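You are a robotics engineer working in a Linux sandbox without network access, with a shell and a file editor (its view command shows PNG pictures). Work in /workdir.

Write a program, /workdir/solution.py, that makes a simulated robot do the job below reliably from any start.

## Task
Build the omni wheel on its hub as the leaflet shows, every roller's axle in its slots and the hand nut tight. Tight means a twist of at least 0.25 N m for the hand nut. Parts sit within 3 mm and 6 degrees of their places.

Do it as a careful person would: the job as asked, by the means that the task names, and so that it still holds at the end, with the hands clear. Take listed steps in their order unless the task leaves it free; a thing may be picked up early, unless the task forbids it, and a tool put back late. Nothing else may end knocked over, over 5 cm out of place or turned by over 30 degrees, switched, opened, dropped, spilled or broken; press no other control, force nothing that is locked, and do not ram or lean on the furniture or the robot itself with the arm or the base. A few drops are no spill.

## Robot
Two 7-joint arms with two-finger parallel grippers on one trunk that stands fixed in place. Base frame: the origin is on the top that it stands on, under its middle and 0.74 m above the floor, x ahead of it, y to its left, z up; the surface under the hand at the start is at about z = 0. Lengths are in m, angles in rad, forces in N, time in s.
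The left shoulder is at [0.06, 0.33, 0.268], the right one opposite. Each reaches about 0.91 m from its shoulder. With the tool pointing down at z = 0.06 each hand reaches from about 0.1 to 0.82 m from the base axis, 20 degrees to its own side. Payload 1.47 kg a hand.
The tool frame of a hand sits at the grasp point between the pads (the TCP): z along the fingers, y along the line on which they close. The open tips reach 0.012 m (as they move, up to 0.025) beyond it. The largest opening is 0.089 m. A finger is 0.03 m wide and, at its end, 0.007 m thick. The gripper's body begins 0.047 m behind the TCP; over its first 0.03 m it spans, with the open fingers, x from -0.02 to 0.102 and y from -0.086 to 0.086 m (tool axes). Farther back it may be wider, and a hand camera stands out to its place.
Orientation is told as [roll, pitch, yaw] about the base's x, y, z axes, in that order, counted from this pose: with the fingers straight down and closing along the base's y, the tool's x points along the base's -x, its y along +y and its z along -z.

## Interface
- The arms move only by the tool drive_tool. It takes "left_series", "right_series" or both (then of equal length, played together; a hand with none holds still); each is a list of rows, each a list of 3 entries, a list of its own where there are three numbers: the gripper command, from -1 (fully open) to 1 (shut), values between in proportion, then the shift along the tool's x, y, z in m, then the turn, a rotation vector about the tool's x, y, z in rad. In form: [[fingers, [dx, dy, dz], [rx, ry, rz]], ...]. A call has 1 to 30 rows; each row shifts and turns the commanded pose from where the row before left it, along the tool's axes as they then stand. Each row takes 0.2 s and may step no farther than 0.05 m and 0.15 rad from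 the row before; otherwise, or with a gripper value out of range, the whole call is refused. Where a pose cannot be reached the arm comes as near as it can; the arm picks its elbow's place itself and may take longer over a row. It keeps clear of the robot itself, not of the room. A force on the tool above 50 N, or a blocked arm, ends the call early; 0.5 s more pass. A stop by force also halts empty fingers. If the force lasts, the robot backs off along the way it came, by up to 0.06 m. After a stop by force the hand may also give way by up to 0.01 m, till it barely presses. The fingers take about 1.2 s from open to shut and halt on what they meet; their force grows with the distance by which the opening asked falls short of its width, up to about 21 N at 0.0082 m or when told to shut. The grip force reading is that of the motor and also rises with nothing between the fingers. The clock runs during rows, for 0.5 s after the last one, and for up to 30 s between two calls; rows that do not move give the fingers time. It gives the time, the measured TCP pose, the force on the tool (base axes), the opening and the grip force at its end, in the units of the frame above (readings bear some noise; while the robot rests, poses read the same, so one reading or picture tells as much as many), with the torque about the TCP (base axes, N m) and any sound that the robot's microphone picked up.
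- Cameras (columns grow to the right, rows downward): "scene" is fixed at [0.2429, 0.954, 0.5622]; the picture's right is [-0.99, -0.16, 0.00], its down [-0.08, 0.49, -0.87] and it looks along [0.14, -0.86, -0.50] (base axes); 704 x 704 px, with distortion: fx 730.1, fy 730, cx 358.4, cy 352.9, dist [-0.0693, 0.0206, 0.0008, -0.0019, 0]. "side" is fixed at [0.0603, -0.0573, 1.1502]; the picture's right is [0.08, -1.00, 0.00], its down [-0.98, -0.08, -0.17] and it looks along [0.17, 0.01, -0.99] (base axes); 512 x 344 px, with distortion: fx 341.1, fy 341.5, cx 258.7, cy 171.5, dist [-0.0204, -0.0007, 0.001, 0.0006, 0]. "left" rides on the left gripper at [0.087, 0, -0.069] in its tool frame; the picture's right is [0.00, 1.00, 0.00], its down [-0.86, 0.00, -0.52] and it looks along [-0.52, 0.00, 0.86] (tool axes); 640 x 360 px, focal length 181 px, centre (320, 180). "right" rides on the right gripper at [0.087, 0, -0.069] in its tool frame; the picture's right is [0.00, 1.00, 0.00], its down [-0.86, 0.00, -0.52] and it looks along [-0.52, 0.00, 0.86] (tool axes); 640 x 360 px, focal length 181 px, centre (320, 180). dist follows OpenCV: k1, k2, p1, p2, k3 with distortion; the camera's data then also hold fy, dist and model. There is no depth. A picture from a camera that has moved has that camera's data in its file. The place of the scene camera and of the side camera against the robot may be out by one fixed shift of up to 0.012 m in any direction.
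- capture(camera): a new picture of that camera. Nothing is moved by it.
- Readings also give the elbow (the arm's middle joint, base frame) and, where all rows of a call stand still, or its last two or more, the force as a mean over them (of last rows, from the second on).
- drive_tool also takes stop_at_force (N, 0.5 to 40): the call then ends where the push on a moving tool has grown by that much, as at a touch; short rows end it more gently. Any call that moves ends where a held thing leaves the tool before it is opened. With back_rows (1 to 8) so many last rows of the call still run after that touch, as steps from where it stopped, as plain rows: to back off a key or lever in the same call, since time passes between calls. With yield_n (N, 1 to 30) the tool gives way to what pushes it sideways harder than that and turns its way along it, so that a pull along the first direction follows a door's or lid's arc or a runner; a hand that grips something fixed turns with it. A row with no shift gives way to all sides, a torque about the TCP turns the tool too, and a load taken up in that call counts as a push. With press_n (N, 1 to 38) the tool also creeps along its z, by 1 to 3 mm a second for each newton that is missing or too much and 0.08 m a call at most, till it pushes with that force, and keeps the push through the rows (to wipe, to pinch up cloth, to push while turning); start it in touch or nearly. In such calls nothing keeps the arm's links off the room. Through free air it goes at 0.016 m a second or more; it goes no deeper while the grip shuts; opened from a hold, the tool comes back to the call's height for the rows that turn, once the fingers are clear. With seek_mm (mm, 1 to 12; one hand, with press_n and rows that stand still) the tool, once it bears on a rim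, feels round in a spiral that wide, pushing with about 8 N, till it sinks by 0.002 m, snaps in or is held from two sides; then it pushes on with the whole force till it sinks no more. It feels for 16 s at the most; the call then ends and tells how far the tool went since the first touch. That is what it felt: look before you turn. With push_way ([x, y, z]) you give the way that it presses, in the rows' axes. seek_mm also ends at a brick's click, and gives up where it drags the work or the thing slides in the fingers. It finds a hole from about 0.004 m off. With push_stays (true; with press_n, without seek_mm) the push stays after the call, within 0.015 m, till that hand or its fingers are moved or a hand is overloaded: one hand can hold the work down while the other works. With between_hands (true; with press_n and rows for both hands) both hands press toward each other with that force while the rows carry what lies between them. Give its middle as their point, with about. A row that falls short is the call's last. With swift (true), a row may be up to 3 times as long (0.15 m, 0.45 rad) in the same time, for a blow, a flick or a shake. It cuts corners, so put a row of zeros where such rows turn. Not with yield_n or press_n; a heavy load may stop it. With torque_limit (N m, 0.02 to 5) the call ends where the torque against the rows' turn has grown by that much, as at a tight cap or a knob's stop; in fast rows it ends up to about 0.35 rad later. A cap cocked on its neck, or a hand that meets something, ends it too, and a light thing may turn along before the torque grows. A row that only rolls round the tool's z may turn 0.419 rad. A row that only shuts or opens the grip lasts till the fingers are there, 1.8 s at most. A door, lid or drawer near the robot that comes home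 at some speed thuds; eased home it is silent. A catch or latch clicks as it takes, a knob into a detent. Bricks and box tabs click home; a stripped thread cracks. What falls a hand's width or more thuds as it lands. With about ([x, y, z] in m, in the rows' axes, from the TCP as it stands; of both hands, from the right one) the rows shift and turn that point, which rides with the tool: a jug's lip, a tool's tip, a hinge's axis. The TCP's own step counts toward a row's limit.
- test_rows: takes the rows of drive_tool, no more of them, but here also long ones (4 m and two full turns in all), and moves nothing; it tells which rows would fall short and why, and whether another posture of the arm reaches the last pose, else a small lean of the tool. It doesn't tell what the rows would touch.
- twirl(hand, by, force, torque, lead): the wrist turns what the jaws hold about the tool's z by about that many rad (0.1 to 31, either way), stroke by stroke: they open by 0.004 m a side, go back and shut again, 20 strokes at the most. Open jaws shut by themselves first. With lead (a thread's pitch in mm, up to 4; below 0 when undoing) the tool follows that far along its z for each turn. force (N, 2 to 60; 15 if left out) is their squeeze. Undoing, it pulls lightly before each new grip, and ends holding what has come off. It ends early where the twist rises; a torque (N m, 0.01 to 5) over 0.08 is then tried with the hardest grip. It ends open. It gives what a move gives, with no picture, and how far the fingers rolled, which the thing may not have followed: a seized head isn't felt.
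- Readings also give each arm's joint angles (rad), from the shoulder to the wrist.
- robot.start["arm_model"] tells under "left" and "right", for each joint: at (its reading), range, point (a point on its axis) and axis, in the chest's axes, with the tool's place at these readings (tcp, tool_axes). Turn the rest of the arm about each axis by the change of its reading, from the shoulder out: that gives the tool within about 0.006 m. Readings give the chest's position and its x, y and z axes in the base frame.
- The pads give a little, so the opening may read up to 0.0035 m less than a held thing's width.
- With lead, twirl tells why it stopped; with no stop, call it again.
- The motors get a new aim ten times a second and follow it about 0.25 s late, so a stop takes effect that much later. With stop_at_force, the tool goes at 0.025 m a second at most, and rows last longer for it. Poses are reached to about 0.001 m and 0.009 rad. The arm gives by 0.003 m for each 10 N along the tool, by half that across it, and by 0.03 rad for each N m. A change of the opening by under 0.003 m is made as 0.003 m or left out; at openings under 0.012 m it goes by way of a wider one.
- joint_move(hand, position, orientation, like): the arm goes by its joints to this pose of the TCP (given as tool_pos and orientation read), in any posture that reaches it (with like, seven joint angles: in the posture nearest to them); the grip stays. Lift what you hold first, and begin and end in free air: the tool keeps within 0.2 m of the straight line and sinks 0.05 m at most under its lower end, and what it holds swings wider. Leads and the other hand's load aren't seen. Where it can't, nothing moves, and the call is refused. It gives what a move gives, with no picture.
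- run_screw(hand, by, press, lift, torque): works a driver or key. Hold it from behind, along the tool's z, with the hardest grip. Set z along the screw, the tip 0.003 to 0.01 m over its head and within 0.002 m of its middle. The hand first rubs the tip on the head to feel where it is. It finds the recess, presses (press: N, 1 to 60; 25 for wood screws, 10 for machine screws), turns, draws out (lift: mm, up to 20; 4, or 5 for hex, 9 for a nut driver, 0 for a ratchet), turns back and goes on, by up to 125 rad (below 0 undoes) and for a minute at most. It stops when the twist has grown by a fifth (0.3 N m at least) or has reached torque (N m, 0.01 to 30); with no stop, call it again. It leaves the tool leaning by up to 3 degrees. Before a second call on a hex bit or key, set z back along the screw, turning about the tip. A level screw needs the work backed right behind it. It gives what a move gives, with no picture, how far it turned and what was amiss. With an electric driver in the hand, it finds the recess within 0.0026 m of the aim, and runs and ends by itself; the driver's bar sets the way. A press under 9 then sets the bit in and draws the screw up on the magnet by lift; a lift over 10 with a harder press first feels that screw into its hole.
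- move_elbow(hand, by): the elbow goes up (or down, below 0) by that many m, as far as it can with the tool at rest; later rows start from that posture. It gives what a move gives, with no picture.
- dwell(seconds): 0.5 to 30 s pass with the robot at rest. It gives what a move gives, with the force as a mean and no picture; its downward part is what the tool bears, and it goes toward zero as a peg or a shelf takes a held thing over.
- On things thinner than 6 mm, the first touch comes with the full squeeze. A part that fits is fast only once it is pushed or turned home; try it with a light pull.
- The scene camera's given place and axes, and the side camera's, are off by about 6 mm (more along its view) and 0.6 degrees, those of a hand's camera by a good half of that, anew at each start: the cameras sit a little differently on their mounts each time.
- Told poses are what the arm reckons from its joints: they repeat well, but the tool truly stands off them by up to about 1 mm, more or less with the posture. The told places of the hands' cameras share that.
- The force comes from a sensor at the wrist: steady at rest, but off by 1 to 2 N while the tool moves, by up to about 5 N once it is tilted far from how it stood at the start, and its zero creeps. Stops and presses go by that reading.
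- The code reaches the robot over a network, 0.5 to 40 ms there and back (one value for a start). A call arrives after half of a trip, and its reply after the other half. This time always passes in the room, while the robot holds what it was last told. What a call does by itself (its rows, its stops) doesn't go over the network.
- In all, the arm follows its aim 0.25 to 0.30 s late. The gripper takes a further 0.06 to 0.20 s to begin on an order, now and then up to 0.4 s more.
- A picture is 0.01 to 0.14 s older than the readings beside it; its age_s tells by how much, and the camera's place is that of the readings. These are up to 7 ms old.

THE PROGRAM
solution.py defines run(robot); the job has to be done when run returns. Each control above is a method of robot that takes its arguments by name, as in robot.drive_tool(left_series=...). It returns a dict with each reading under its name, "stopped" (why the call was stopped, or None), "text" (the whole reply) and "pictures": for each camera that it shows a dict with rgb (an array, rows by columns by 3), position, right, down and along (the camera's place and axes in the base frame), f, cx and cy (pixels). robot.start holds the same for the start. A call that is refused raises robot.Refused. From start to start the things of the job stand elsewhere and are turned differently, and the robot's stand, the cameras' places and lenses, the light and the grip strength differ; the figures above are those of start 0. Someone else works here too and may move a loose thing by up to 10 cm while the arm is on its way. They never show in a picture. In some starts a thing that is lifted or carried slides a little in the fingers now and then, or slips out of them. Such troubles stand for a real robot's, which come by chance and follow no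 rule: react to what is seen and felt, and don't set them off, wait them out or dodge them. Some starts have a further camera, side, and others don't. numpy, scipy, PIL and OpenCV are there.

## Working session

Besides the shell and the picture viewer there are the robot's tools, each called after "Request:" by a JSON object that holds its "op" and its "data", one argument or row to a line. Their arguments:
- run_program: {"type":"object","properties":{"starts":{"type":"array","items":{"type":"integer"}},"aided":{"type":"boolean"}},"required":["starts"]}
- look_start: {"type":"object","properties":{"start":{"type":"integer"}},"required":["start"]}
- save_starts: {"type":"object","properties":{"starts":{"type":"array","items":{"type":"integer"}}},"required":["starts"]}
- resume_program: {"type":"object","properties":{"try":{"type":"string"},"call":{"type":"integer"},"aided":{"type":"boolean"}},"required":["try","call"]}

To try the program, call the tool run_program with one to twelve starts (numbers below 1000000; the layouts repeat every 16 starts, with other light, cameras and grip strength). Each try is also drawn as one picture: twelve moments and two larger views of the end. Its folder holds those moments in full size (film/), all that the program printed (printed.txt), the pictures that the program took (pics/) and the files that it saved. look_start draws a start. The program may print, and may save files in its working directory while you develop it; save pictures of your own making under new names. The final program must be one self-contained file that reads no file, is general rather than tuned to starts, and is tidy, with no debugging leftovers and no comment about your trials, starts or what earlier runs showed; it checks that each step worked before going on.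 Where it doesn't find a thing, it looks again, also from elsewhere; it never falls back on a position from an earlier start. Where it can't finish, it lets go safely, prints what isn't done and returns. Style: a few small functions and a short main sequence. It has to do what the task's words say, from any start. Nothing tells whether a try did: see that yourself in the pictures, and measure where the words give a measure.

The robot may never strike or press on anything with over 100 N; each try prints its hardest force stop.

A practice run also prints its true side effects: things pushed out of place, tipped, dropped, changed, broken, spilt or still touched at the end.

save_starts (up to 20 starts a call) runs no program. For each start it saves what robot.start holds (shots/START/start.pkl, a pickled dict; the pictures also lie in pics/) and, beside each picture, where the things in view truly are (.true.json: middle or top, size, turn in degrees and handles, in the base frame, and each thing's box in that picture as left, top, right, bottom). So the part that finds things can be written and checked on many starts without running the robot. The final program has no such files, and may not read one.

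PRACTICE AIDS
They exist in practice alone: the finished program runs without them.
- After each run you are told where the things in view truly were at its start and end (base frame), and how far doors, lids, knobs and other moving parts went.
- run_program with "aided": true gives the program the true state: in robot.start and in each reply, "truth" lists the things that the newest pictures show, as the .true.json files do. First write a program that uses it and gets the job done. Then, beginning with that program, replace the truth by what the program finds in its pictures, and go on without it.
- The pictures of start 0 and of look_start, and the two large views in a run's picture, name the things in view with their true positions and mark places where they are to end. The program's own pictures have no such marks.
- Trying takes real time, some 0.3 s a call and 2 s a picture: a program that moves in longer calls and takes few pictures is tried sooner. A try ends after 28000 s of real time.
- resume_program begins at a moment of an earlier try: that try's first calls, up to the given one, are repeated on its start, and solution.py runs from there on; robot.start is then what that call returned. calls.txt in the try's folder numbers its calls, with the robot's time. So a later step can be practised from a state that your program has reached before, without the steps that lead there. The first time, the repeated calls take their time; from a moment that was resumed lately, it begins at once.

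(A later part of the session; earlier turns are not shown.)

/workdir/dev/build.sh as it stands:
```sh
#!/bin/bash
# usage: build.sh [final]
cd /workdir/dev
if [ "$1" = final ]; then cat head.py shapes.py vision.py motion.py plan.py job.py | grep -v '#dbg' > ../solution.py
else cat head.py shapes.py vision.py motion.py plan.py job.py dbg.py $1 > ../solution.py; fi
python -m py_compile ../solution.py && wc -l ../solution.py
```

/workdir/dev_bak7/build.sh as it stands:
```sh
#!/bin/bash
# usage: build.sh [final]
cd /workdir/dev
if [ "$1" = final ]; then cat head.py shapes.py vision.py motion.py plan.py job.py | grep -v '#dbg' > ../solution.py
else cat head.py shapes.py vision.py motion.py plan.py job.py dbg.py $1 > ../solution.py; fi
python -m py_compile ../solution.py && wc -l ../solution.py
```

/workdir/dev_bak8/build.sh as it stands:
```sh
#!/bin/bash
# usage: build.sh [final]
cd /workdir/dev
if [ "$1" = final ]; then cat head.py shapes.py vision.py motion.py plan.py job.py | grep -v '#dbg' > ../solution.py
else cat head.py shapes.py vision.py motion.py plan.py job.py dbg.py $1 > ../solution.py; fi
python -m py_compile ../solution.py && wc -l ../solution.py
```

Request:
{"op": "run_program", "data": {
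  "starts": [68,69,70,71,72,73,74,75,76,77,78,79]
}}

```text
start 68: the program ran to its end; ended at 850 s after 598 calls; force stops 0; side effects: none; picture: runs/040_start68/film.png
truly, at the start (base frame, m): lower spider middle [0.182, 0.184, 0.005], turned -142.0 degrees; double spider middle [0.383, 0.226, 0.013], turned -20.0 degrees; top spider middle [0.371, 0.491, 0.008], turned -145.0 degrees; wheel roller middle [0.061, 0.094, 0.014], turned 31.0 degrees; wheel roller middle [0.357, -0.272, 0.022], turned 116.0 degrees; wheel roller middle [0.369, -0.06, 0.016], turned -3.0 degrees; wheel roller middle [0.197, -0.274, 0.014], turned 63.0 degrees; wheel roller middle [0.496, -0.294, 0.014], turned 51.0 degrees; wheel roller middle [0.321, -0.046, 0.014], turned -129.0 degrees; wheel roller middle [0.071, -0.076, 0.014], turned 73.0 degrees; wheel roller middle [0.368, 0.073, 0.014], turned -161.0 degrees; thick washer middle [0.116, 0.017, 0.005], turned 91.0 degrees; hand nut middle [0.453, 0.01, 0.009], turned 26.0 degrees; wheel leaflet middle [0.631, 0.061, 0.133], turned -89.0 degrees; wheel hub middle [0.245, 0.05, 0.062], turned -90.0 degrees; tennis ball middle [0.188, 0.378, 0.037], turned 66.0 degrees
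truly, at the end (base frame, m): lower spider middle [0.245, 0.05, 0.04], turned -178.0 degrees; double spider middle [0.245, 0.05, 0.058], turned 1.0 degrees; top spider middle [0.245, 0.05, 0.078], turned -88.0 degrees; wheel roller middle [0.198, 0.048, 0.042], turned -178.0 degrees; wheel roller middle [0.277, 0.084, 0.068], turned 47.0 degrees; wheel roller middle [0.292, 0.051, 0.042], turned -178.0 degrees; wheel roller middle [0.279, 0.018, 0.068], turned -43.0 degrees; wheel roller middle [0.246, 0.003, 0.042], turned -88.0 degrees; wheel roller middle [0.211, 0.082, 0.068], turned -43.0 degrees; wheel roller middle [0.213, 0.016, 0.068], turned 47.0 degrees; wheel roller middle [0.243, 0.097, 0.042], turned -88.0 degrees; thick washer middle [0.245, 0.05, 0.09], turned 62.0 degrees; hand nut middle [0.245, 0.05, 0.104], turned 43.0 degrees; tennis ball middle [0.188, 0.378, 0.037], turned 66.0 degrees; small green dish middle [0.188, 0.378, 0.01], turned -114.0 degrees
roller: left hand out of reach, approached as far as the arm can
top spider: it has shifted in the fingers
The wheel is built.

start 69: the program ran to its end; ended at 695 s after 464 calls; force stops 0; side effects: none; picture: runs/040_start69/film.png
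truly, at the start (base frame, m): lower spider middle [0.213, 0.176, 0.005], turned 145.0 degrees; double spider middle [0.445, 0.164, 0.013], turned -175.0 degrees; top spider middle [0.433, 0.332, 0.008], turned 144.0 degrees; wheel roller middle [0.396, 0.051, 0.014], turned 173.0 degrees; wheel roller middle [0.461, -0.177, 0.015], turned -90.0 degrees; wheel roller middle [0.28, -0.377, 0.014], turned -166.0 degrees; wheel roller middle [0.177, -0.268, 0.014], turned -172.0 degrees; wheel roller middle [0.466, 0.048, 0.014], turned -139.0 degrees; wheel roller middle [0.464, -0.365, 0.014], turned -60.0 degrees; wheel roller middle [0.198, -0.06, 0.014], turned -136.0 degrees; wheel roller middle [0.363, -0.183, 0.018], turned 174.0 degrees; thick washer middle [0.502, -0.258, 0.005], turned 121.0 degrees; hand nut middle [0.505, -0.065, 0.009], turned -23.0 degrees; wheel hub middle [0.295, 0.05, 0.062], turned -90.0 degrees; tennis ball middle [0.255, 0.336, 0.037], turned 93.0 degrees; small green dish middle [0.255, 0.336, 0.01], turned -87.0 degrees
truly, at the end (base frame, m): lower spider middle [0.295, 0.05, 0.04], turned 1.0 degrees; double spider middle [0.295, 0.05, 0.058], turned -179.0 degrees; top spider middle [0.295, 0.05, 0.078], turned 91.0 degrees; wheel roller middle [0.342, 0.052, 0.042], turned -178.0 degrees; wheel roller middle [0.329, 0.018, 0.068], turned -44.0 degrees; wheel roller middle [0.261, 0.083, 0.068], turned -44.0 degrees; wheel roller middle [0.327, 0.084, 0.068], turned -134.0 degrees; wheel roller middle [0.294, 0.097, 0.042], turned -89.0 degrees; wheel roller middle [0.296, 0.003, 0.042], turned 91.0 degrees; wheel roller middle [0.248, 0.049, 0.042], turned 2.0 degrees; wheel roller middle [0.262, 0.016, 0.068], turned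 47.0 degrees; thick washer middle [0.294, 0.05, 0.09], turned -143.0 degrees; hand nut middle [0.295, 0.05, 0.104], turned 164.0 degrees; tennis ball middle [0.255, 0.336, 0.037], turned 93.0 degrees; small green dish middle [0.255, 0.336, 0.01], turned -87.0 degrees
The wheel is built.

start 70: the program ran to its end; ended at 1949 s after 1692 calls; force stops 0; side effects: wh roller3 on the floor; picture: runs/040_start70/film.png
truly, at the start (base frame, m): lower spider middle [0.059, 0.147, 0.005], turned 43.0 degrees; double spider middle [0.411, 0.277, 0.013], turned -165.0 degrees; top spider middle [0.372, 0.509, 0.008], turned 164.0 degrees; wheel roller middle [0.175, -0.034, 0.014], turned -6.0 degrees; wheel roller middle [0.467, 0.133, 0.014], turned -153.0 degrees; wheel roller middle [0.303, -0.134, 0.018], turned 77.0 degrees; wheel roller middle [0.263, -0.267, 0.015], turned -32.0 degrees; wheel roller middle [0.447, -0.121, 0.014], turned 71.0 degrees; wheel roller middle [0.357, 0.039, 0.014], turned 138.0 degrees; wheel roller middle [0.488, -0.013, 0.014], turned -37.0 degrees; wheel roller middle [0.152, 0.031, 0.014], turned -96.0 degrees; thick washer middle [0.357, 0.162, 0.005], turned -7.0 degrees; hand nut middle [0.254, 0.019, 0.009], turned -61.0 degrees; wheel hub middle [0.245, 0.1, 0.062], turned -90.0 degrees; wheel leaflet middle [0.648, 0.142, 0.133], turned -86.0 degrees
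truly, at the end (base frame, m): lower spider middle [0.245, 0.1, 0.041], turned -90.0 degrees; double spider middle [0.245, 0.101, 0.058], turned -180.0 degrees; top spider middle [0.372, 0.509, 0.008], turned 164.0 degrees; wheel roller middle [0.278, 0.068, 0.068], turned -44.0 degrees; wheel roller middle [0.245, 0.053, 0.042], turned 90.0 degrees; wheel roller middle [0.278, 0.134, 0.068], turned 45.0 degrees; wheel roller middle [0.115, -1.095, -0.725], turned -97.0 degrees; wheel roller middle [0.292, 0.101, 0.042], turned 0.0 degrees; wheel roller middle [0.198, 0.1, 0.042], turned 0.0 degrees; wheel roller middle [0.245, 0.147, 0.042], turned -61.0 degrees; wheel roller middle [0.212, 0.067, 0.068], turned 46.0 degrees; thick washer middle [0.357, 0.162, 0.005], turned -7.0 degrees; hand nut middle [0.254, 0.019, 0.009], turned -61.0 degrees; tennis ball middle [0.128, 0.444, 0.037], turned 82.0 degrees; small green dish middle [0.128, 0.444, 0.01], turned -98.0 degrees
roller: stopped in row 4 (left hand): the held thing left the tool; the commanded pose is now the measured one
roller: stopped in row 7 (left hand): the held thing left the tool; the commanded pose is now the measured one
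roller: stopped in row 14 (right hand): the held thing left the tool; the commanded pose is now the measured one
roller: it was not found
roller: it was not found
roller: it was not found
roller: it was not found
roller: it was not found
roller: it was not found
roller: it was not found
roller: it was not found
roller: it was not found
roller: it was not found
Not finished: the roller could not be fitted. Left to fit: roller, top spider, washer, hand nut

start 71: the program ran to its end; ended at 844 s after 642 calls; force stops 0; side effects: none; picture: runs/040_start71/film.png
truly, at the start (base frame, m): lower spider middle [0.222, 0.222, 0.005], turned 69.0 degrees; double spider middle [0.383, 0.219, 0.013], turned -84.0 degrees; top spider middle [0.523, 0.445, 0.008], turned 70.0 degrees; wheel roller middle [0.405, -0.306, 0.017], turned -166.0 degrees; wheel roller middle [0.151, 0.002, 0.014], turned -45.0 degrees; wheel roller middle [0.179, -0.244, 0.014], turned 129.0 degrees; wheel roller middle [0.537, -0.118, 0.014], turned -94.0 degrees; wheel roller middle [0.426, 0.052, 0.014], turned -25.0 degrees; wheel roller middle [0.145, -0.154, 0.014], turned 172.0 degrees; wheel roller middle [0.562, -0.302, 0.014], turned 48.0 degrees; wheel roller middle [0.418, -0.371, 0.014], turned -76.0 degrees; thick washer middle [0.559, -0.219, 0.005], turned 6.0 degrees; hand nut middle [0.499, 0.027, 0.009], turned 86.0 degrees; wheel hub middle [0.295, 0.05, 0.062], turned -90.0 degrees; wheel leaflet middle [0.69, 0.088, 0.133], turned -91.0 degrees
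truly, at the end (base frame, m): lower spider middle [0.295, 0.05, 0.04], turned -89.0 degrees; double spider middle [0.295, 0.05, 0.058], turned -89.0 degrees; top spider middle [0.295, 0.05, 0.078], turned -89.0 degrees; wheel roller middle [0.327, 0.084, 0.068], turned -134.0 degrees; wheel roller middle [0.261, 0.083, 0.068], turned 136.0 degrees; wheel roller middle [0.263, 0.017, 0.068], turned -134.0 degrees; wheel roller middle [0.294, 0.097, 0.042], turned 91.0 degrees; wheel roller middle [0.342, 0.051, 0.042], turned 1.0 degrees; wheel roller middle [0.329, 0.018, 0.068], turned 136.0 degrees; wheel roller middle [0.296, 0.003, 0.042], turned -89.0 degrees; wheel roller middle [0.248, 0.049, 0.042], turned -179.0 degrees; thick washer middle [0.295, 0.051, 0.09], turned -60.0 degrees; hand nut middle [0.295, 0.05, 0.104], turned 102.0 degrees; tennis ball middle [0.231, 0.388, 0.037], turned 97.0 degrees; small green dish middle [0.231, 0.388, 0.01], turned -83.0 degrees
top spider: stopped in row 11 (left hand): the held thing left the tool; the commanded pose is now the measured one
The wheel is built.

start 72: the program ran to its end; ended at 682 s after 458 calls; force stops 0; side effects: none; picture: runs/040_start72/film.png
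truly, at the start (base frame, m): lower spider middle [0.409, 0.147, 0.005], turned -10.0 degrees; double spider middle [0.432, 0.307, 0.013], turned -84.0 degrees; top spider middle [0.438, 0.47, 0.008], turned 5.0 degrees; wheel roller middle [0.287, 0.265, 0.014], turned 53.0 degrees; wheel roller middle [0.242, -0.352, 0.014], turned -156.0 degrees; wheel roller middle [0.344, -0.32, 0.014], turned -144.0 degrees; wheel roller middle [0.375, 0.029, 0.014], turned 127.0 degrees; wheel roller middle [0.402, 0.098, 0.015], turned 98.0 degrees; wheel roller middle [0.186, -0.041, 0.014], turned -99.0 degrees; wheel roller middle [0.452, -0.22, 0.014], turned 91.0 degrees; wheel roller middle [0.229, -0.265, 0.014], turned -133.0 degrees; thick washer middle [0.098, -0.053, 0.005], turned -28.0 degrees; hand nut middle [0.465, -0.156, 0.009], turned -75.0 degrees; wheel hub middle [0.245, 0.1, 0.062], turned -90.0 degrees; wheel leaflet middle [0.638, 0.047, 0.133], turned -85.0 degrees; tennis ball middle [0.219, 0.381, 0.037], turned 61.0 degrees
truly, at the end (base frame, m): lower spider middle [0.245, 0.1, 0.04], turned -89.0 degrees; double spider middle [0.245, 0.1, 0.058], turned -89.0 degrees; top spider middle [0.245, 0.1, 0.078], turned -89.0 degrees; wheel roller middle [0.278, 0.134, 0.068], turned 46.0 degrees; wheel roller middle [0.211, 0.133, 0.068], turned -44.0 degrees; wheel roller middle [0.279, 0.067, 0.068], turned 136.0 degrees; wheel roller middle [0.244, 0.147, 0.042], turned -89.0 degrees; wheel roller middle [0.246, 0.053, 0.042], turned 91.0 degrees; wheel roller middle [0.292, 0.101, 0.042], turned 2.0 degrees; wheel roller middle [0.198, 0.099, 0.042], turned -179.0 degrees; wheel roller middle [0.212, 0.066, 0.068], turned 46.0 degrees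; thick washer middle [0.244, 0.1, 0.09], turned 7.0 degrees; hand nut middle [0.245, 0.1, 0.104], turned -76.0 degrees; tennis ball middle [0.219, 0.381, 0.037], turned 61.0 degrees; small green dish middle [0.219, 0.381, 0.01], turned -119.0 degrees
The wheel is built.

start 73: the program ran to its end; ended at 657 s after 456 calls; force stops 0; side effects: none; picture: runs/040_start73/film.png
truly, at the start (base frame, m): lower spider middle [0.24, 0.16, 0.005], turned 3.0 degrees; double spider middle [0.417, 0.243, 0.013], turned -59.0 degrees; top spider middle [0.416, 0.475, 0.008], turned -160.0 degrees; wheel roller middle [0.142, -0.253, 0.014], turned -147.0 degrees; wheel roller middle [0.479, 0.107, 0.014], turned 98.0 degrees; wheel roller middle [0.555, -0.241, 0.014], turned 102.0 degrees; wheel roller middle [0.545, -0.15, 0.014], turned -132.0 degrees; wheel roller middle [0.433, 0.022, 0.014], turned 55.0 degrees; wheel roller middle [0.143, -0.052, 0.014], turned -41.0 degrees; wheel roller middle [0.254, -0.048, 0.014], turned -135.0 degrees; wheel roller middle [0.544, 0.034, 0.014], turned 92.0 degrees; thick washer middle [0.19, 0.046, 0.005], turned 132.0 degrees; hand nut middle [0.306, -0.38, 0.009], turned -47.0 degrees; wheel hub middle [0.295, 0.05, 0.062], turned -90.0 degrees; wheel leaflet middle [0.698, 0.024, 0.133], turned -89.0 degrees
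truly, at the end (base frame, m): lower spider middle [0.295, 0.05, 0.04], turned 2.0 degrees; double spider middle [0.295, 0.05, 0.058], turned -89.0 degrees; top spider middle [0.295, 0.05, 0.078], turned 91.0 degrees; wheel roller middle [0.261, 0.082, 0.068], turned -44.0 degrees; wheel roller middle [0.294, 0.097, 0.042], turned -89.0 degrees; wheel roller middle [0.33, 0.018, 0.068], turned 136.0 degrees; wheel roller middle [0.263, 0.016, 0.068], turned 46.0 degrees; wheel roller middle [0.296, 0.003, 0.042], turned -89.0 degrees; wheel roller middle [0.248, 0.049, 0.042], turned -179.0 degrees; wheel roller middle [0.342, 0.051, 0.042], turned 1.0 degrees; wheel roller middle [0.328, 0.084, 0.068], turned -134.0 degrees; thick washer middle [0.295, 0.051, 0.09], turned -74.0 degrees; hand nut middle [0.295, 0.05, 0.104], turned -16.0 degrees; tennis ball middle [0.252, 0.35, 0.037], turned 60.0 degrees; small green dish middle [0.252, 0.35, 0.01], turned -120.0 degrees
The wheel is built.

start 74: the program ran to its end; ended at 706 s after 515 calls; force stops 0; side effects: none; picture: runs/040_start74/film.png
truly, at the start (base frame, m): lower spider middle [0.192, 0.171, 0.005], turned -100.0 degrees; double spider middle [0.443, 0.123, 0.013], turned -103.0 degrees; top spider middle [0.412, 0.411, 0.008], turned 161.0 degrees; wheel roller middle [0.231, -0.056, 0.014], turned 99.0 degrees; wheel roller middle [0.17, 0.012, 0.014], turned -58.0 degrees; wheel roller middle [0.408, -0.4, 0.014], turned -82.0 degrees; wheel roller middle [0.314, -0.353, 0.014], turned -150.0 degrees; wheel roller middle [0.218, -0.128, 0.014], turned 77.0 degrees; wheel roller middle [0.444, 0.0, 0.014], turned -92.0 degrees; wheel roller middle [0.544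, -0.181, 0.014], turned 153.0 degrees; wheel roller middle [0.145, -0.193, 0.014], turned 29.0 degrees; thick washer middle [0.314, 0.131, 0.005], turned -84.0 degrees; hand nut middle [0.52, -0.017, 0.009], turned 36.0 degrees; wheel leaflet middle [0.696, 0.049, 0.133], turned -89.0 degrees; wheel hub middle [0.295, 0.05, 0.062], turned -90.0 degrees
truly, at the end (base frame, m): lower spider middle [0.295, 0.05, 0.04], turned 91.0 degrees; double spider middle [0.295, 0.05, 0.058], turned -89.0 degrees; top spider middle [0.295, 0.05, 0.078], turned 1.0 degrees; wheel roller middle [0.296, 0.003, 0.042], turned 91.0 degrees; wheel roller middle [0.327, 0.084, 0.068], turned 46.0 degrees; wheel roller middle [0.248, 0.049, 0.042], turned 1.0 degrees; wheel roller middle [0.261, 0.082, 0.068], turned -44.0 degrees; wheel roller middle [0.328, 0.018, 0.068], turned -44.0 degrees; wheel roller middle [0.294, 0.097, 0.042], turned 91.0 degrees; wheel roller middle [0.342, 0.051, 0.042], turned -179.0 degrees; wheel roller middle [0.262, 0.016, 0.068], turned 46.0 degrees; thick washer middle [0.296, 0.05, 0.09], turned 178.0 degrees; hand nut middle [0.295, 0.05, 0.104], turned -15.0 degrees; tennis ball middle [0.225, 0.404, 0.037], turned 58.0 degrees; small green dish middle [0.225, 0.404, 0.01], turned -122.0 degrees
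roller: left hand out of reach, approached as far as the arm can
The wheel is built.

start 75: the program ran to its end; ended at 719 s after 508 calls; force stops 0; side effects: none; picture: runs/040_start75/film.png
truly, at the start (base frame, m): lower spider middle [0.17, 0.048, 0.005], turned -116.0 degrees; double spider middle [0.454, 0.126, 0.013], turned 67.0 degrees; top spider middle [0.504, 0.328, 0.008], turned 103.0 degrees; wheel roller middle [0.163, -0.03, 0.014], turned -101.0 degrees; wheel roller middle [0.172, -0.234, 0.014], turned -90.0 degrees; wheel roller middle [0.383, -0.126, 0.015], turned -64.0 degrees; wheel roller middle [0.227, -0.475, 0.014], turned 9.0 degrees; wheel roller middle [0.154, -0.09, 0.014], turned 120.0 degrees; wheel roller middle [0.431, -0.457, 0.014], turned -85.0 degrees; wheel roller middle [0.47, -0.167, 0.014], turned -12.0 degrees; wheel roller middle [0.413, -0.013, 0.014], turned 161.0 degrees; thick washer middle [0.511, -0.038, 0.005], turned -127.0 degrees; hand nut middle [0.498, -0.31, 0.009], turned -104.0 degrees; wheel hub middle [0.295, -0.05, 0.062], turned -90.0 degrees; wheel leaflet middle [0.687, -0.109, 0.133], turned -85.0 degrees
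truly, at the end (base frame, m): lower spider middle [0.295, -0.05, 0.04], turned -179.0 degrees; double spider middle [0.295, -0.05, 0.058], turned 1.0 degrees; top spider middle [0.295, -0.05, 0.078], turned 1.0 degrees; wheel roller middle [0.293, -0.004, 0.042], turned 91.0 degrees; wheel roller middle [0.262, -0.085, 0.068], turned -134.0 degrees; wheel roller middle [0.342, -0.05, 0.042], turned 1.0 degrees; wheel roller middle [0.329, -0.083, 0.068], turned -44.0 degrees; wheel roller middle [0.248, -0.052, 0.042], turned 1.0 degrees; wheel roller middle [0.261, -0.018, 0.068], turned -43.0 degrees; wheel roller middle [0.327, -0.017, 0.068], turned 46.0 degrees; wheel roller middle [0.296, -0.098, 0.042], turned 91.0 degrees; thick washer middle [0.295, -0.05, 0.09], turned -16.0 degrees; hand nut middle [0.295, -0.05, 0.104], turned 102.0 degrees
washer: stopped in row 13 (left hand): the held thing left the tool; the commanded pose is now the measured one
The wheel is built.

start 76: the program ran to its end; ended at 686 s after 456 calls; force stops 0; side effects: none; picture: runs/040_start76/film.png
truly, at the start (base frame, m): lower spider middle [0.123, 0.188, 0.005], turned 122.0 degrees; double spider middle [0.414, 0.318, 0.013], turned -86.0 degrees; top spider middle [0.455, 0.491, 0.008], turned 123.0 degrees; wheel roller middle [0.293, 0.278, 0.014], turned 62.0 degrees; wheel roller middle [0.536, 0.054, 0.014], turned 153.0 degrees; wheel roller middle [0.502, -0.043, 0.014], turned -131.0 degrees; wheel roller middle [0.58, -0.117, 0.014], turned 124.0 degrees; wheel roller middle [0.237, -0.278, 0.014], turned 1.0 degrees; wheel roller middle [0.238, 0.036, 0.014], turned 88.0 degrees; wheel roller middle [0.492, -0.167, 0.014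], turned 58.0 degrees; wheel roller middle [0.439, 0.072, 0.014], turned 48.0 degrees; thick washer middle [0.5, 0.14, 0.005], turned -88.0 degrees; hand nut middle [0.433, 0.161, 0.009], turned 68.0 degrees; wheel hub middle [0.295, 0.15, 0.062], turned -90.0 degrees; tennis ball middle [0.159, 0.446, 0.037], turned 92.0 degrees; wheel leaflet middle [0.703, 0.191, 0.133], turned -92.0 degrees
truly, at the end (base frame, m): lower spider middle [0.295, 0.15, 0.04], turned 91.0 degrees; double spider middle [0.295, 0.15, 0.058], turned -89.0 degrees; top spider middle [0.295, 0.15, 0.078], turned 1.0 degrees; wheel roller middle [0.329, 0.117, 0.068], turned -44.0 degrees; wheel roller middle [0.297, 0.103, 0.042], turned 91.0 degrees; wheel roller middle [0.342, 0.151, 0.042], turned -179.0 degrees; wheel roller middle [0.263, 0.116, 0.068], turned 46.0 degrees; wheel roller middle [0.262, 0.182, 0.068], turned 136.0 degrees; wheel roller middle [0.294, 0.197, 0.042], turned 92.0 degrees; wheel roller middle [0.328, 0.184, 0.068], turned 46.0 degrees; wheel roller middle [0.249, 0.148, 0.042], turned -178.0 degrees; thick washer middle [0.294, 0.15, 0.09], turned 47.0 degrees; hand nut middle [0.295, 0.15, 0.104], turned 43.0 degrees; tennis ball middle [0.159, 0.446, 0.037], turned 92.0 degrees; small green dish middle [0.159, 0.446, 0.01], turned -88.0 degrees
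The wheel is built.

start 77: the program ran to its end; ended at 772 s after 554 calls; force stops 0; side effects: none; picture: runs/040_start77/film.png
truly, at the start (base frame, m): lower spider middle [0.151, 0.147, 0.005], turned 24.0 degrees; double spider middle [0.485, 0.089, 0.013], turned -148.0 degrees; top spider middle [0.409, 0.285, 0.008], turned 88.0 degrees; wheel roller middle [0.337, 0.074, 0.014], turned -4.0 degrees; wheel roller middle [0.509, -0.303, 0.014], turned 82.0 degrees; wheel roller middle [0.425, -0.06, 0.014], turned -32.0 degrees; wheel roller middle [0.165, -0.154, 0.014], turned -30.0 degrees; wheel roller middle [0.269, -0.287, 0.015], turned -80.0 degrees; wheel roller middle [0.233, -0.15, 0.014], turned 171.0 degrees; wheel roller middle [0.3, -0.512, 0.014], turned 122.0 degrees; wheel roller middle [0.346, -0.285, 0.018], turned 104.0 degrees; thick washer middle [0.206, -0.029, 0.005], turned 80.0 degrees; hand nut middle [0.286, 0.16, 0.009], turned -7.0 degrees; wheel hub middle [0.295, -0.05, 0.062], turned -90.0 degrees; wheel leaflet middle [0.695, -0.022, 0.133], turned -87.0 degrees; tennis ball middle [0.215, 0.289, 0.037], turned 97.0 degrees
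truly, at the end (base frame, m): lower spider middle [0.295, -0.05, 0.04], turned -89.0 degrees; double spider middle [0.295, -0.05, 0.058], turned -89.0 degrees; top spider middle [0.295, -0.05, 0.078], turned 1.0 degrees; wheel roller middle [0.342, -0.048, 0.042], turned 1.0 degrees; wheel roller middle [0.297, -0.097, 0.042], turned -89.0 degrees; wheel roller middle [0.294, -0.003, 0.042], turned 91.0 degrees; wheel roller middle [0.328, -0.016, 0.068], turned 46.0 degrees; wheel roller middle [0.263, -0.084, 0.068], turned -134.0 degrees; wheel roller middle [0.261, -0.017, 0.068], turned 136.0 degrees; wheel roller middle [0.248, -0.051, 0.042], turned 2.0 degrees; wheel roller middle [0.329, -0.082, 0.068], turned 136.0 degrees; thick washer middle [0.296, -0.05, 0.09], turned -122.0 degrees; hand nut middle [0.295, -0.05, 0.104], turned -72.0 degrees; tennis ball middle [0.215, 0.289, 0.037], turned 97.0 degrees; small green dish middle [0.215, 0.289, 0.01], turned -83.0 degrees
roller: left hand out of reach, approached as far as the arm can
roller: left hand out of reach, approached as far as the arm can
The wheel is built.

start 78: the program ran to its end; ended at 762 s after 591 calls; force stops 0; side effects: none; picture: runs/040_start78/film.png
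truly, at the start (base frame, m): lower spider middle [0.284, 0.244, 0.005], turned 16.0 degrees; double spider middle [0.459, 0.248, 0.013], turned -103.0 degrees; top spider middle [0.455, 0.442, 0.008], turned -36.0 degrees; wheel roller middle [0.29, -0.007, 0.015], turned -19.0 degrees; wheel roller middle [0.156, 0.088, 0.014], turned -95.0 degrees; wheel roller middle [0.223, -0.112, 0.014], turned -71.0 degrees; wheel roller middle [0.363, -0.022, 0.018], turned 77.0 degrees; wheel roller middle [0.474, 0.115, 0.014], turned 162.0 degrees; wheel roller middle [0.505, -0.077, 0.014], turned 104.0 degrees; wheel roller middle [0.123, -0.229, 0.014], turned -5.0 degrees; wheel roller middle [0.463, -0.21, 0.014], turned -10.0 degrees; thick washer middle [0.502, 0.037, 0.005], turned 101.0 degrees; hand nut middle [0.393, 0.054, 0.009], turned 154.0 degrees; wheel hub middle [0.295, 0.1, 0.062], turned -90.0 degrees; wheel leaflet middle [0.676, 0.063, 0.133], turned -88.0 degrees; tennis ball middle [0.188, 0.436, 0.037], turned 76.0 degrees
truly, at the end (base frame, m): lower spider middle [0.295, 0.1, 0.04], turned 1.0 degrees; double spider middle [0.295, 0.1, 0.058], turned -179.0 degrees; top spider middle [0.295, 0.1, 0.078], turned -89.0 degrees; wheel roller middle [0.342, 0.101, 0.042], turned -179.0 degrees; wheel roller middle [0.296, 0.053, 0.042], turned -89.0 degrees; wheel roller middle [0.294, 0.147, 0.042], turned 91.0 degrees; wheel roller middle [0.329, 0.067, 0.068], turned -44.0 degrees; wheel roller middle [0.262, 0.066, 0.068], turned 46.0 degrees; wheel roller middle [0.248, 0.099, 0.042], turned 1.0 degrees; wheel roller middle [0.261, 0.133, 0.068], turned -44.0 degrees; wheel roller middle [0.327, 0.134, 0.068], turned 46.0 degrees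; thick washer middle [0.295, 0.1, 0.09], turned -108.0 degrees; hand nut middle [0.295, 0.1, 0.104], turned 43.0 degrees; tennis ball middle [0.188, 0.436, 0.037], turned 76.0 degrees; small green dish middle [0.188, 0.436, 0.01], turned -104.0 degrees
roller: left hand out of reach, approached as far as the arm can
The wheel is built.

start 79: the program ran to its end; ended at 737 s after 491 calls; force stops 0; side effects: none; picture: runs/040_start79/film.png
truly, at the start (base frame, m): lower spider middle [0.153, 0.196, 0.005], turned -142.0 degrees; double spider middle [0.428, 0.239, 0.013], turned 159.0 degrees; top spider middle [0.405, 0.42, 0.008], turned 148.0 degrees; wheel roller middle [0.567, -0.236, 0.014], turned 130.0 degrees; wheel roller middle [0.368, -0.023, 0.014], turned 19.0 degrees; wheel roller middle [0.12, -0.091, 0.014], turned -140.0 degrees; wheel roller middle [0.179, -0.007, 0.014], turned 84.0 degrees; wheel roller middle [0.448, -0.049, 0.014], turned 15.0 degrees; wheel roller middle [0.202, -0.222, 0.014], turned 156.0 degrees; wheel roller middle [0.295, -0.377, 0.014], turned -48.0 degrees; wheel roller middle [0.314, -0.125, 0.018], turned -72.0 degrees; thick washer middle [0.554, 0.096, 0.005], turned 120.0 degrees; hand nut middle [0.384, 0.081, 0.009], turned -114.0 degrees; wheel hub middle [0.295, 0.05, 0.062], turned -90.0 degrees; wheel leaflet middle [0.703, 0.068, 0.133], turned -91.0 degrees
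truly, at the end (base frame, m): lower spider middle [0.295, 0.05, 0.04], turned -179.0 degrees; double spider middle [0.295, 0.05, 0.058], turned 91.0 degrees; top spider middle [0.295, 0.05, 0.078], turned 91.0 degrees; wheel roller middle [0.342, 0.051, 0.042], turned -179.0 degrees; wheel roller middle [0.328, 0.018, 0.068], turned -44.0 degrees; wheel roller middle [0.327, 0.084, 0.068], turned -134.0 degrees; wheel roller middle [0.294, 0.097, 0.042], turned -88.0 degrees; wheel roller middle [0.248, 0.049, 0.042], turned -178.0 degrees; wheel roller middle [0.262, 0.016, 0.068], turned 46.0 degrees; wheel roller middle [0.261, 0.083, 0.068], turned -44.0 degrees; thick washer middle [0.294, 0.05, 0.09], turned -125.0 degrees; hand nut middle [0.295, 0.05, 0.104], turned 93.0 degrees; tennis ball middle [0.196, 0.411, 0.037], turned 72.0 degrees; small green dish middle [0.196, 0.411, 0.01], turned -108.0 degrees
The wheel is built.
```

View /workdir/runs/040_start70/film.png

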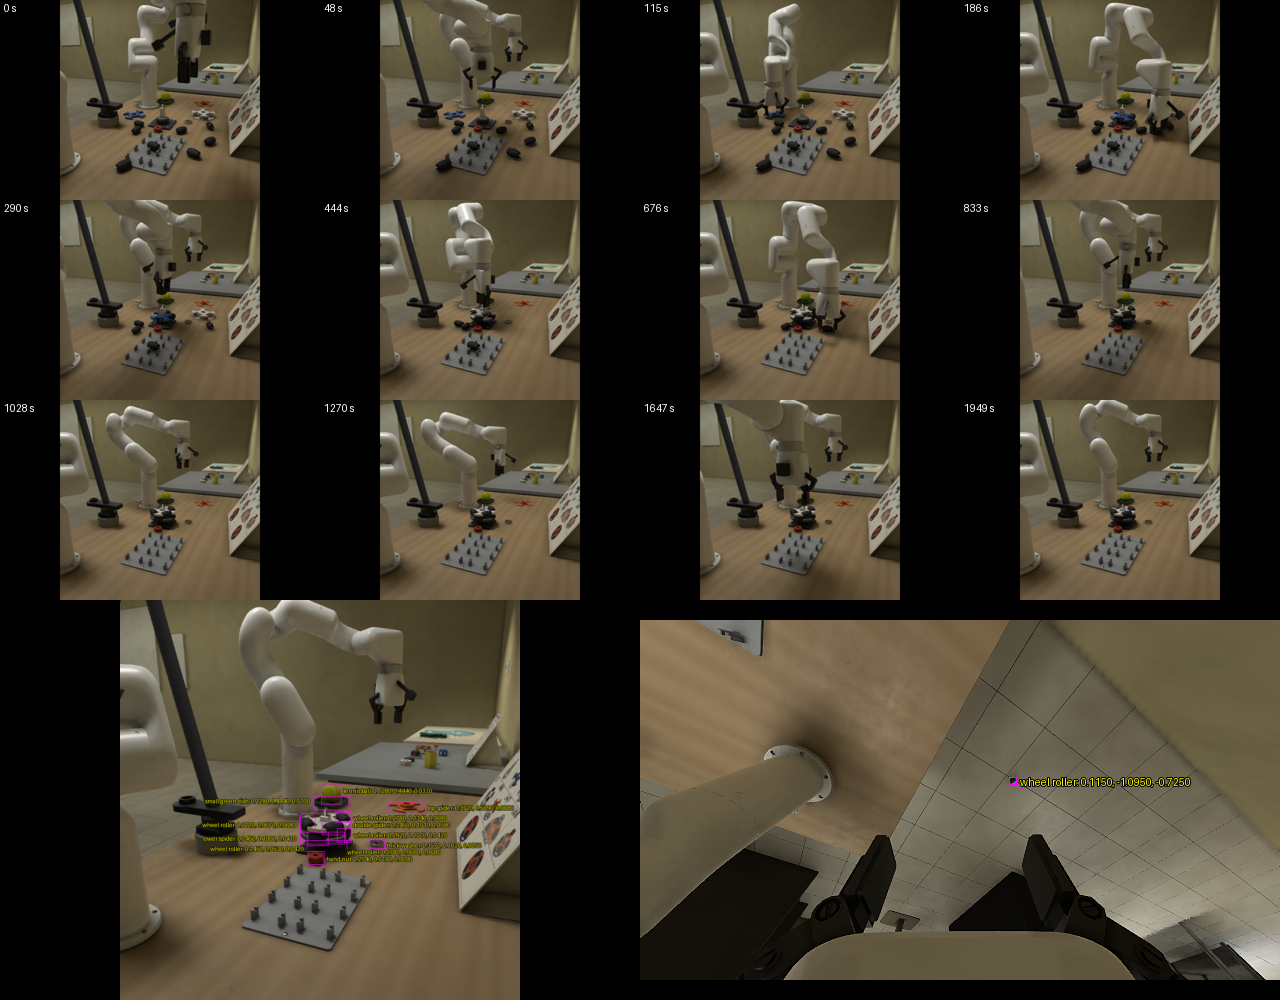

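```bash
cd /workdir/runs/040_start70; ls; wc -l calls.txt; grep -n 'left the tool' calls.txt | cut -c1-300; head -5 calls.txt | cut -c1-300; ls pics | wc -l
```

```text
calls.txt
film
film.png
pics
printed.txt
solution.py
1692 calls.txt
1 0.8 s drive_tool
2 3.3 s joint_move
3 4.0 s drive_tool
4 4.8 s drive_tool
5 7.8 s joint_move
638
```

```bash
cd /workdir; cat dev/dbg.py dev/resume.py; awk 'NR>=380 && NR<=760' runs/040_start70/calls.txt | awk '{printf "%s:%s:%s ", $1,$2,substr($4,1,2)} END{print ""}' | fold -w 220 | head -30; ls runs/040_start70/pics | head -8
```

```text
import os, time, pickle
np.set_printoptions(suppress=True, precision=2, linewidth=220)
_shown = [0]
def note(*a): print(*[(round(float(x), 4) if isinstance(x, (float, np.floating)) else x) for x in a], flush=True)
def mm(T): return '(%.1f %.1f %.1f y%.0f)' % (*(T[:3, 3] * 1000), np.degrees(heading(T)))
def show(view, things, tag, k=3, half=110):
    im = (255 * (view.raw[..., ::-1] / 255.) ** .7).astype(np.uint8); im[view.free < .5] = (im[view.free < .5] * .8 + [0, 30, 0]).astype(np.uint8)
    UV = [view.project(outline(kd, T, view)[0]) for kd, T in things]
    if things[0][0] in (ROLLER, WASHER, NUT): k, half = 5, 66
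    m = np.clip(np.median(np.vstack(UV), 0).astype(int), 0, [640, 360])
    im = cv2.copyMakeBorder(im, 400, 400, 400, 400, 0)[m[1] + 400 - half:m[1] + 400 + half, m[0] + 400 - half:m[0] + 400 + half]
    im = cv2.resize(im, None, fx=k, fy=k, interpolation=cv2.INTER_CUBIC)
    for uv, c in zip(UV, [(0, 0, 255), (0, 255, 255), (255, 0, 255), (255, 255, 0)] * 5):
        for q in (uv - m + half + .5) * k - .5:
            if abs(q).max() < 5000: cv2.circle(im, tuple((q * 16).astype(int)), 18, c, -1, cv2.LINE_AA, 4)
    _shown[0] += 1; name = f'{_shown[0]:03d}_{tag}'
    cv2.putText(im, name, (5, 20), 0, .7, (255, 255, 255), 2); os.makedirs('ov', exist_ok=True); cv2.imwrite(f'ov/{name}.jpg', im)
    pickle.dump(dict(rgb=view.raw, told=view.told, f=view.f, centre=view.centre, tool=view.tool, width=view.width, mount=view.arm.mount, things=[(kd.name, T) for kd, T in things]), open(f'ov/{name}.pkl', 'wb'))
_run = run
def run(robot):
    import sys, io, contextlib
    class Tee(io.StringIO):
        def write(self, s): open('log.txt', 'a').write(s); return super().write(s)
    out = Tee()
    try:
        with contextlib.redirect_stdout(out): _run(robot)
    finally:
        for l in out.getvalue().splitlines():
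            if l.split(' ')[0] not in ('test', 'find', 'again', 'grasp', 'in', 'spider', 'lowered', 'sought', 'check', 'PLAN', 'calib', 'stopped', 'twirl', 'hunt'): print(l[:150])
def restore(robot, run, kinds, loose):
    import re
    bench = Bench(robot)
    for l in run.strip().splitlines():
        arm = bench.arms[l.split()[1] == 'right']
        x, y = [float(v) / 1000 for v in re.search(r'\((\S+) (\S+)', l).groups()]
        arm.hub = flat(x, y); arm.mount = twist(np.array(re.search(r'\[(.*)\]', l)[1].split(), float) / 1000)
    hub = bench.arms[0].hub
    bench.fixed = [Thing(HUB, hub)]
    for kind in ORDER[:kinds]:
        bench.built.append(Thing(kind, bench.seats(kind, bench.arms[0])[0][1]))
    bench.loose = [Thing(k, flat(x, y, k.rest, np.radians(a))) for k, x, y, a in loose]
    bench.active = max(bench.arms, key=lambda a: apart(a.T, a.home))
    for a in bench.arms:
        if a is not bench.active: a.aim = a.home if apart(a.T, a.home) < .005 else a.aim
        a.grip = command(a.width)
    return bench
380:435.7:dr 381:441.1:dr 382:442.6:dr 383:443.6:dr 384:444.2:te 385:444.2:te 386:444.2:te 387:445.1:dr 388:445.2:te 389:446.1:dr 390:451.3:jo 391:452.1:dr 392:452.1:ca 393:453.9:dr 394:453.9:ca 395:454.9:dr 396:457.4:dr
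 397:459.3:dr 398:460.5:dr 399:463.2:dr 400:463.3:ca 401:464.2:dr 402:465.4:dr 403:467.4:dr 404:469.1:dr 405:469.8:dr 406:471.0:dr 407:471.7:dr 408:473.6:dr 409:474.8:dr 410:475.9:dr 411:477.4:dr 412:481.6:jo 413:482.3:d
r 414:482.3:te 415:482.3:te 416:482.4:te 417:483.5:dr 418:483.5:te 419:484.3:dr 420:486.6:jo 421:487.4:dr 422:487.4:ca 423:487.9:te 424:487.9:te 425:488.7:dr 426:488.7:te 427:489.9:dr 428:489.9:ca 429:491.6:dr 430:491.6:
ca 431:492.6:dr 432:495.2:dr 433:496.9:dr 434:498.0:dr 435:501.4:dr 436:503.0:dr 437:503.9:dr 438:505.9:dr 439:506.6:dr 440:509.7:jo 441:510.5:dr 442:510.5:ca 443:511.3:dr 444:513.7:jo 445:515.3:dr 446:515.3:ca 447:516.1
:dr 448:517.9:jo 449:518.6:dr 450:518.6:ca 451:519.4:dr 452:521.1:jo 453:521.9:dr 454:521.9:ca 455:522.6:dr 456:524.9:jo 457:525.7:dr 458:527.0:dr 459:527.8:dr 460:531.0:jo 461:531.7:dr 462:531.7:ca 463:532.5:dr 464:535.
0:jo 465:536.5:dr 466:536.5:ca 467:537.3:dr 468:539.1:jo 469:539.9:dr 470:539.9:ca 471:540.6:dr 472:542.4:jo 473:543.1:dr 474:543.1:ca 475:547.0:dr 476:549.2:jo 477:550.0:dr 478:550.8:dr 479:550.8:te 480:551.5:dr 481:554
.3:jo 482:555.1:dr 483:555.1:ca 484:555.1:te 485:555.9:dr 486:558.3:jo 487:559.0:dr 488:559.0:ca 489:559.1:te 490:559.8:dr 491:563.3:jo 492:564.0:dr 493:564.0:ca 494:564.1:te 495:564.8:dr 496:567.4:jo 497:568.1:dr 498:56
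8.1:ca 499:570.3:dr 500:570.3:te 501:571.1:dr 502:575.0:jo 503:575.8:dr 504:575.8:ca 505:575.8:te 506:576.6:dr 507:578.9:jo 508:579.7:dr 509:579.7:ca 510:579.7:te 511:580.5:dr 512:584.6:jo 513:585.4:dr 514:585.4:ca 515:5
85.4:te 516:586.2:dr 517:588.6:jo 518:589.4:dr 519:589.4:ca 520:591.6:dr 521:591.6:te 522:592.4:dr 523:596.3:jo 524:597.1:dr 525:597.1:ca 526:597.1:te 527:597.9:dr 528:600.3:jo 529:601.1:dr 530:601.1:ca 531:601.1:te 532:
601.9:dr 533:605.8:jo 534:606.5:dr 535:606.5:ca 536:606.6:te 537:607.3:dr 538:609.8:jo 539:610.6:dr 540:610.6:ca 541:612.6:dr 542:615.0:jo 543:615.8:dr 544:616.5:dr 545:616.6:te 546:617.3:dr 547:620.1:jo 548:620.9:dr 549
:620.9:ca 550:620.9:te 551:621.7:dr 552:623.9:jo 553:624.7:dr 554:624.7:ca 555:624.7:te 556:625.5:dr 557:629.0:jo 558:629.7:dr 559:629.7:ca 560:629.7:te 561:630.5:dr 562:632.8:jo 563:633.5:dr 564:633.5:ca 565:635.3:te 56
6:635.4:te 567:635.4:te 568:636.7:dr 569:636.8:te 570:637.5:dr 571:641.5:jo 572:642.2:dr 573:642.3:ca 574:644.0:dr 575:644.0:ca 576:645.0:dr 577:647.6:dr 578:649.3:dr 579:650.2:dr 580:656.4:dr 581:659.1:dr 582:660.3:dr 5
83:661.4:dr 584:661.8:te 585:661.8:te 586:661.8:te 587:663.1:dr 588:663.1:te 589:664.5:dr 590:666.9:jo 591:667.6:dr 592:667.6:ca 593:669.4:dr 594:669.4:ca 595:670.4:dr 596:671.4:dr 597:674.1:dr 598:676.0:dr 599:677.1:dr 
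600:679.9:dr 601:679.9:ca 602:681.0:dr 603:682.1:dr 604:683.1:dr 605:684.1:dr 606:685.0:dr 607:687.0:dr 608:688.1:dr 609:688.9:dr 610:689.8:dr 611:690.6:dr 612:692.5:dr 613:693.7:dr 614:694.8:dr 615:695.1:te 616:695.1:te
 617:695.1:te 618:696.1:dr 619:696.1:te 620:697.9:dr 621:697.9:ca 622:699.6:dr 623:699.6:ca 624:700.6:dr 625:703.2:dr 626:704.5:dr 627:705.7:dr 628:707.9:dr 629:711.0:dr 630:712.5:dr 631:713.4:dr 632:713.6:te 633:713.6:t
e 634:713.6:te 635:715.0:dr 636:715.0:te 637:716.3:dr 638:718.9:jo 639:719.6:dr 640:719.6:ca 641:721.4:dr 642:721.4:ca 643:722.4:dr 644:723.4:dr 645:725.9:dr 646:727.8:dr 647:728.8:dr 648:731.1:dr 649:731.1:ca 650:732.1:
dr 651:733.3:dr 652:735.2:dr 653:736.4:dr 654:737.1:dr 655:738.3:dr 656:739.0:dr 657:740.8:dr 658:742.3:dr 659:743.4:dr 660:745.0:dr 661:745.9:dr 662:747.1:jo 663:747.9:dr 664:747.9:ca 665:748.7:dr 666:751.2:jo 667:752.7
:dr 668:752.7:ca 669:753.5:dr 670:755.3:jo 671:756.1:dr 672:756.1:ca 673:756.9:dr 674:758.3:jo 675:759.1:dr 676:759.1:ca 677:759.9:dr 678:761.8:jo 679:762.5:dr 680:763.3:dr 681:764.0:dr 682:766.4:jo 683:767.2:dr 684:767.
2:ca 685:767.9:dr 686:770.4:jo 687:772.0:dr 688:772.0:ca 689:772.8:dr 690:775.2:jo 691:776.8:dr 692:776.8:ca 693:777.5:dr 694:779.0:jo 695:779.8:dr 696:779.8:ca 697:783.9:dr 698:785.8:jo 699:786.5:dr 700:787.3:dr 701:787
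.3:te 702:788.1:dr 703:791.4:jo 704:792.1:dr 705:792.1:ca 706:792.1:te 707:792.9:dr 708:795.2:jo 709:795.9:dr 710:795.9:ca 711:796.0:te 712:796.7:dr 713:800.8:jo 714:801.5:dr 715:801.5:ca 716:801.6:te 717:802.3:dr 718:80
4.7:jo 719:805.5:dr 720:805.5:ca 721:807.7:dr 722:810.6:jo 723:811.4:dr 724:812.2:dr 725:812.9:dr 726:816.2:jo 727:817.0:dr 728:817.0:ca 729:817.8:dr 730:820.1:jo 731:820.8:dr 732:820.8:ca 733:821.6:dr 734:825.8:jo 735:8
26.5:dr 736:826.5:ca 737:827.3:dr 738:829.8:jo 739:830.5:dr 740:830.5:ca 741:832.6:dr 742:833.4:dr 743:837.3:jo 744:838.1:dr 745:838.1:ca 746:838.9:dr 747:841.4:jo 748:842.1:dr 749:842.1:ca 750:842.9:dr 751:846.8:jo 752:
847.5:dr 753:847.5:ca 754:848.3:dr 755:850.8:jo 756:851.6:dr 757:851.6:ca 758:853.8:dr 759:856.9:jo 760:858.4:dr 
000_left.json
000_left.png
000_right.json
000_right.png
000_scene.json
000_scene.png
000_side.json
000_side.png
```

```bash
cd /workdir; cat /tmp/m.py; ls runs/040_start70/pics | grep png | awk -F_ '$1>=385 && $1<=700' | tr '\n' ' '; cp dev/dbg.py /tmp/dbg_keep.py; dev/build.sh
```

```text
import sys, glob, cv2, numpy as np
exec(open('/workdir/dev/an.py').read())
fs=[glob.glob(f'/workdir/runs/{a.split(":")[0]}/ov/{int(a.split(":")[1]):03d}_*.jpg')[0] for a in sys.argv[1:]]
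n=3 if len(fs)<=6 else 4
im=tile([cv2.imread(f) for f in fs],n); s=min(1,1500/im.shape[1]); cv2.imwrite('/workdir/v/a.png',cv2.resize(im,None,fx=s,fy=s,interpolation=cv2.INTER_AREA))
385_left.png 405_left.png 407_left.png 414_left.png 419_left.png 434_left.png 436_left.png 442_left.png 465_right.png 471_right.png 473_right.png 486_right.png 490_right.png 495_right.png 499_right.png 507_left.png 511_left.png 515_left.png 519_left.png 529_right.png 534_right.png 539_right.png 544_right.png 551_right.png 556_right.png 561_right.png 566_right.png 572_right.png 577_right.png 583_right.png 588_right.png 597_left.png 602_left.png 607_left.png 612_left.png 622_left.png 624_left.png 641_left.png 643_left.png 651_left.png 671_left.png 673_left.png 691_left.png 693_left.png 700_left.png 1313 ../solution.py
```

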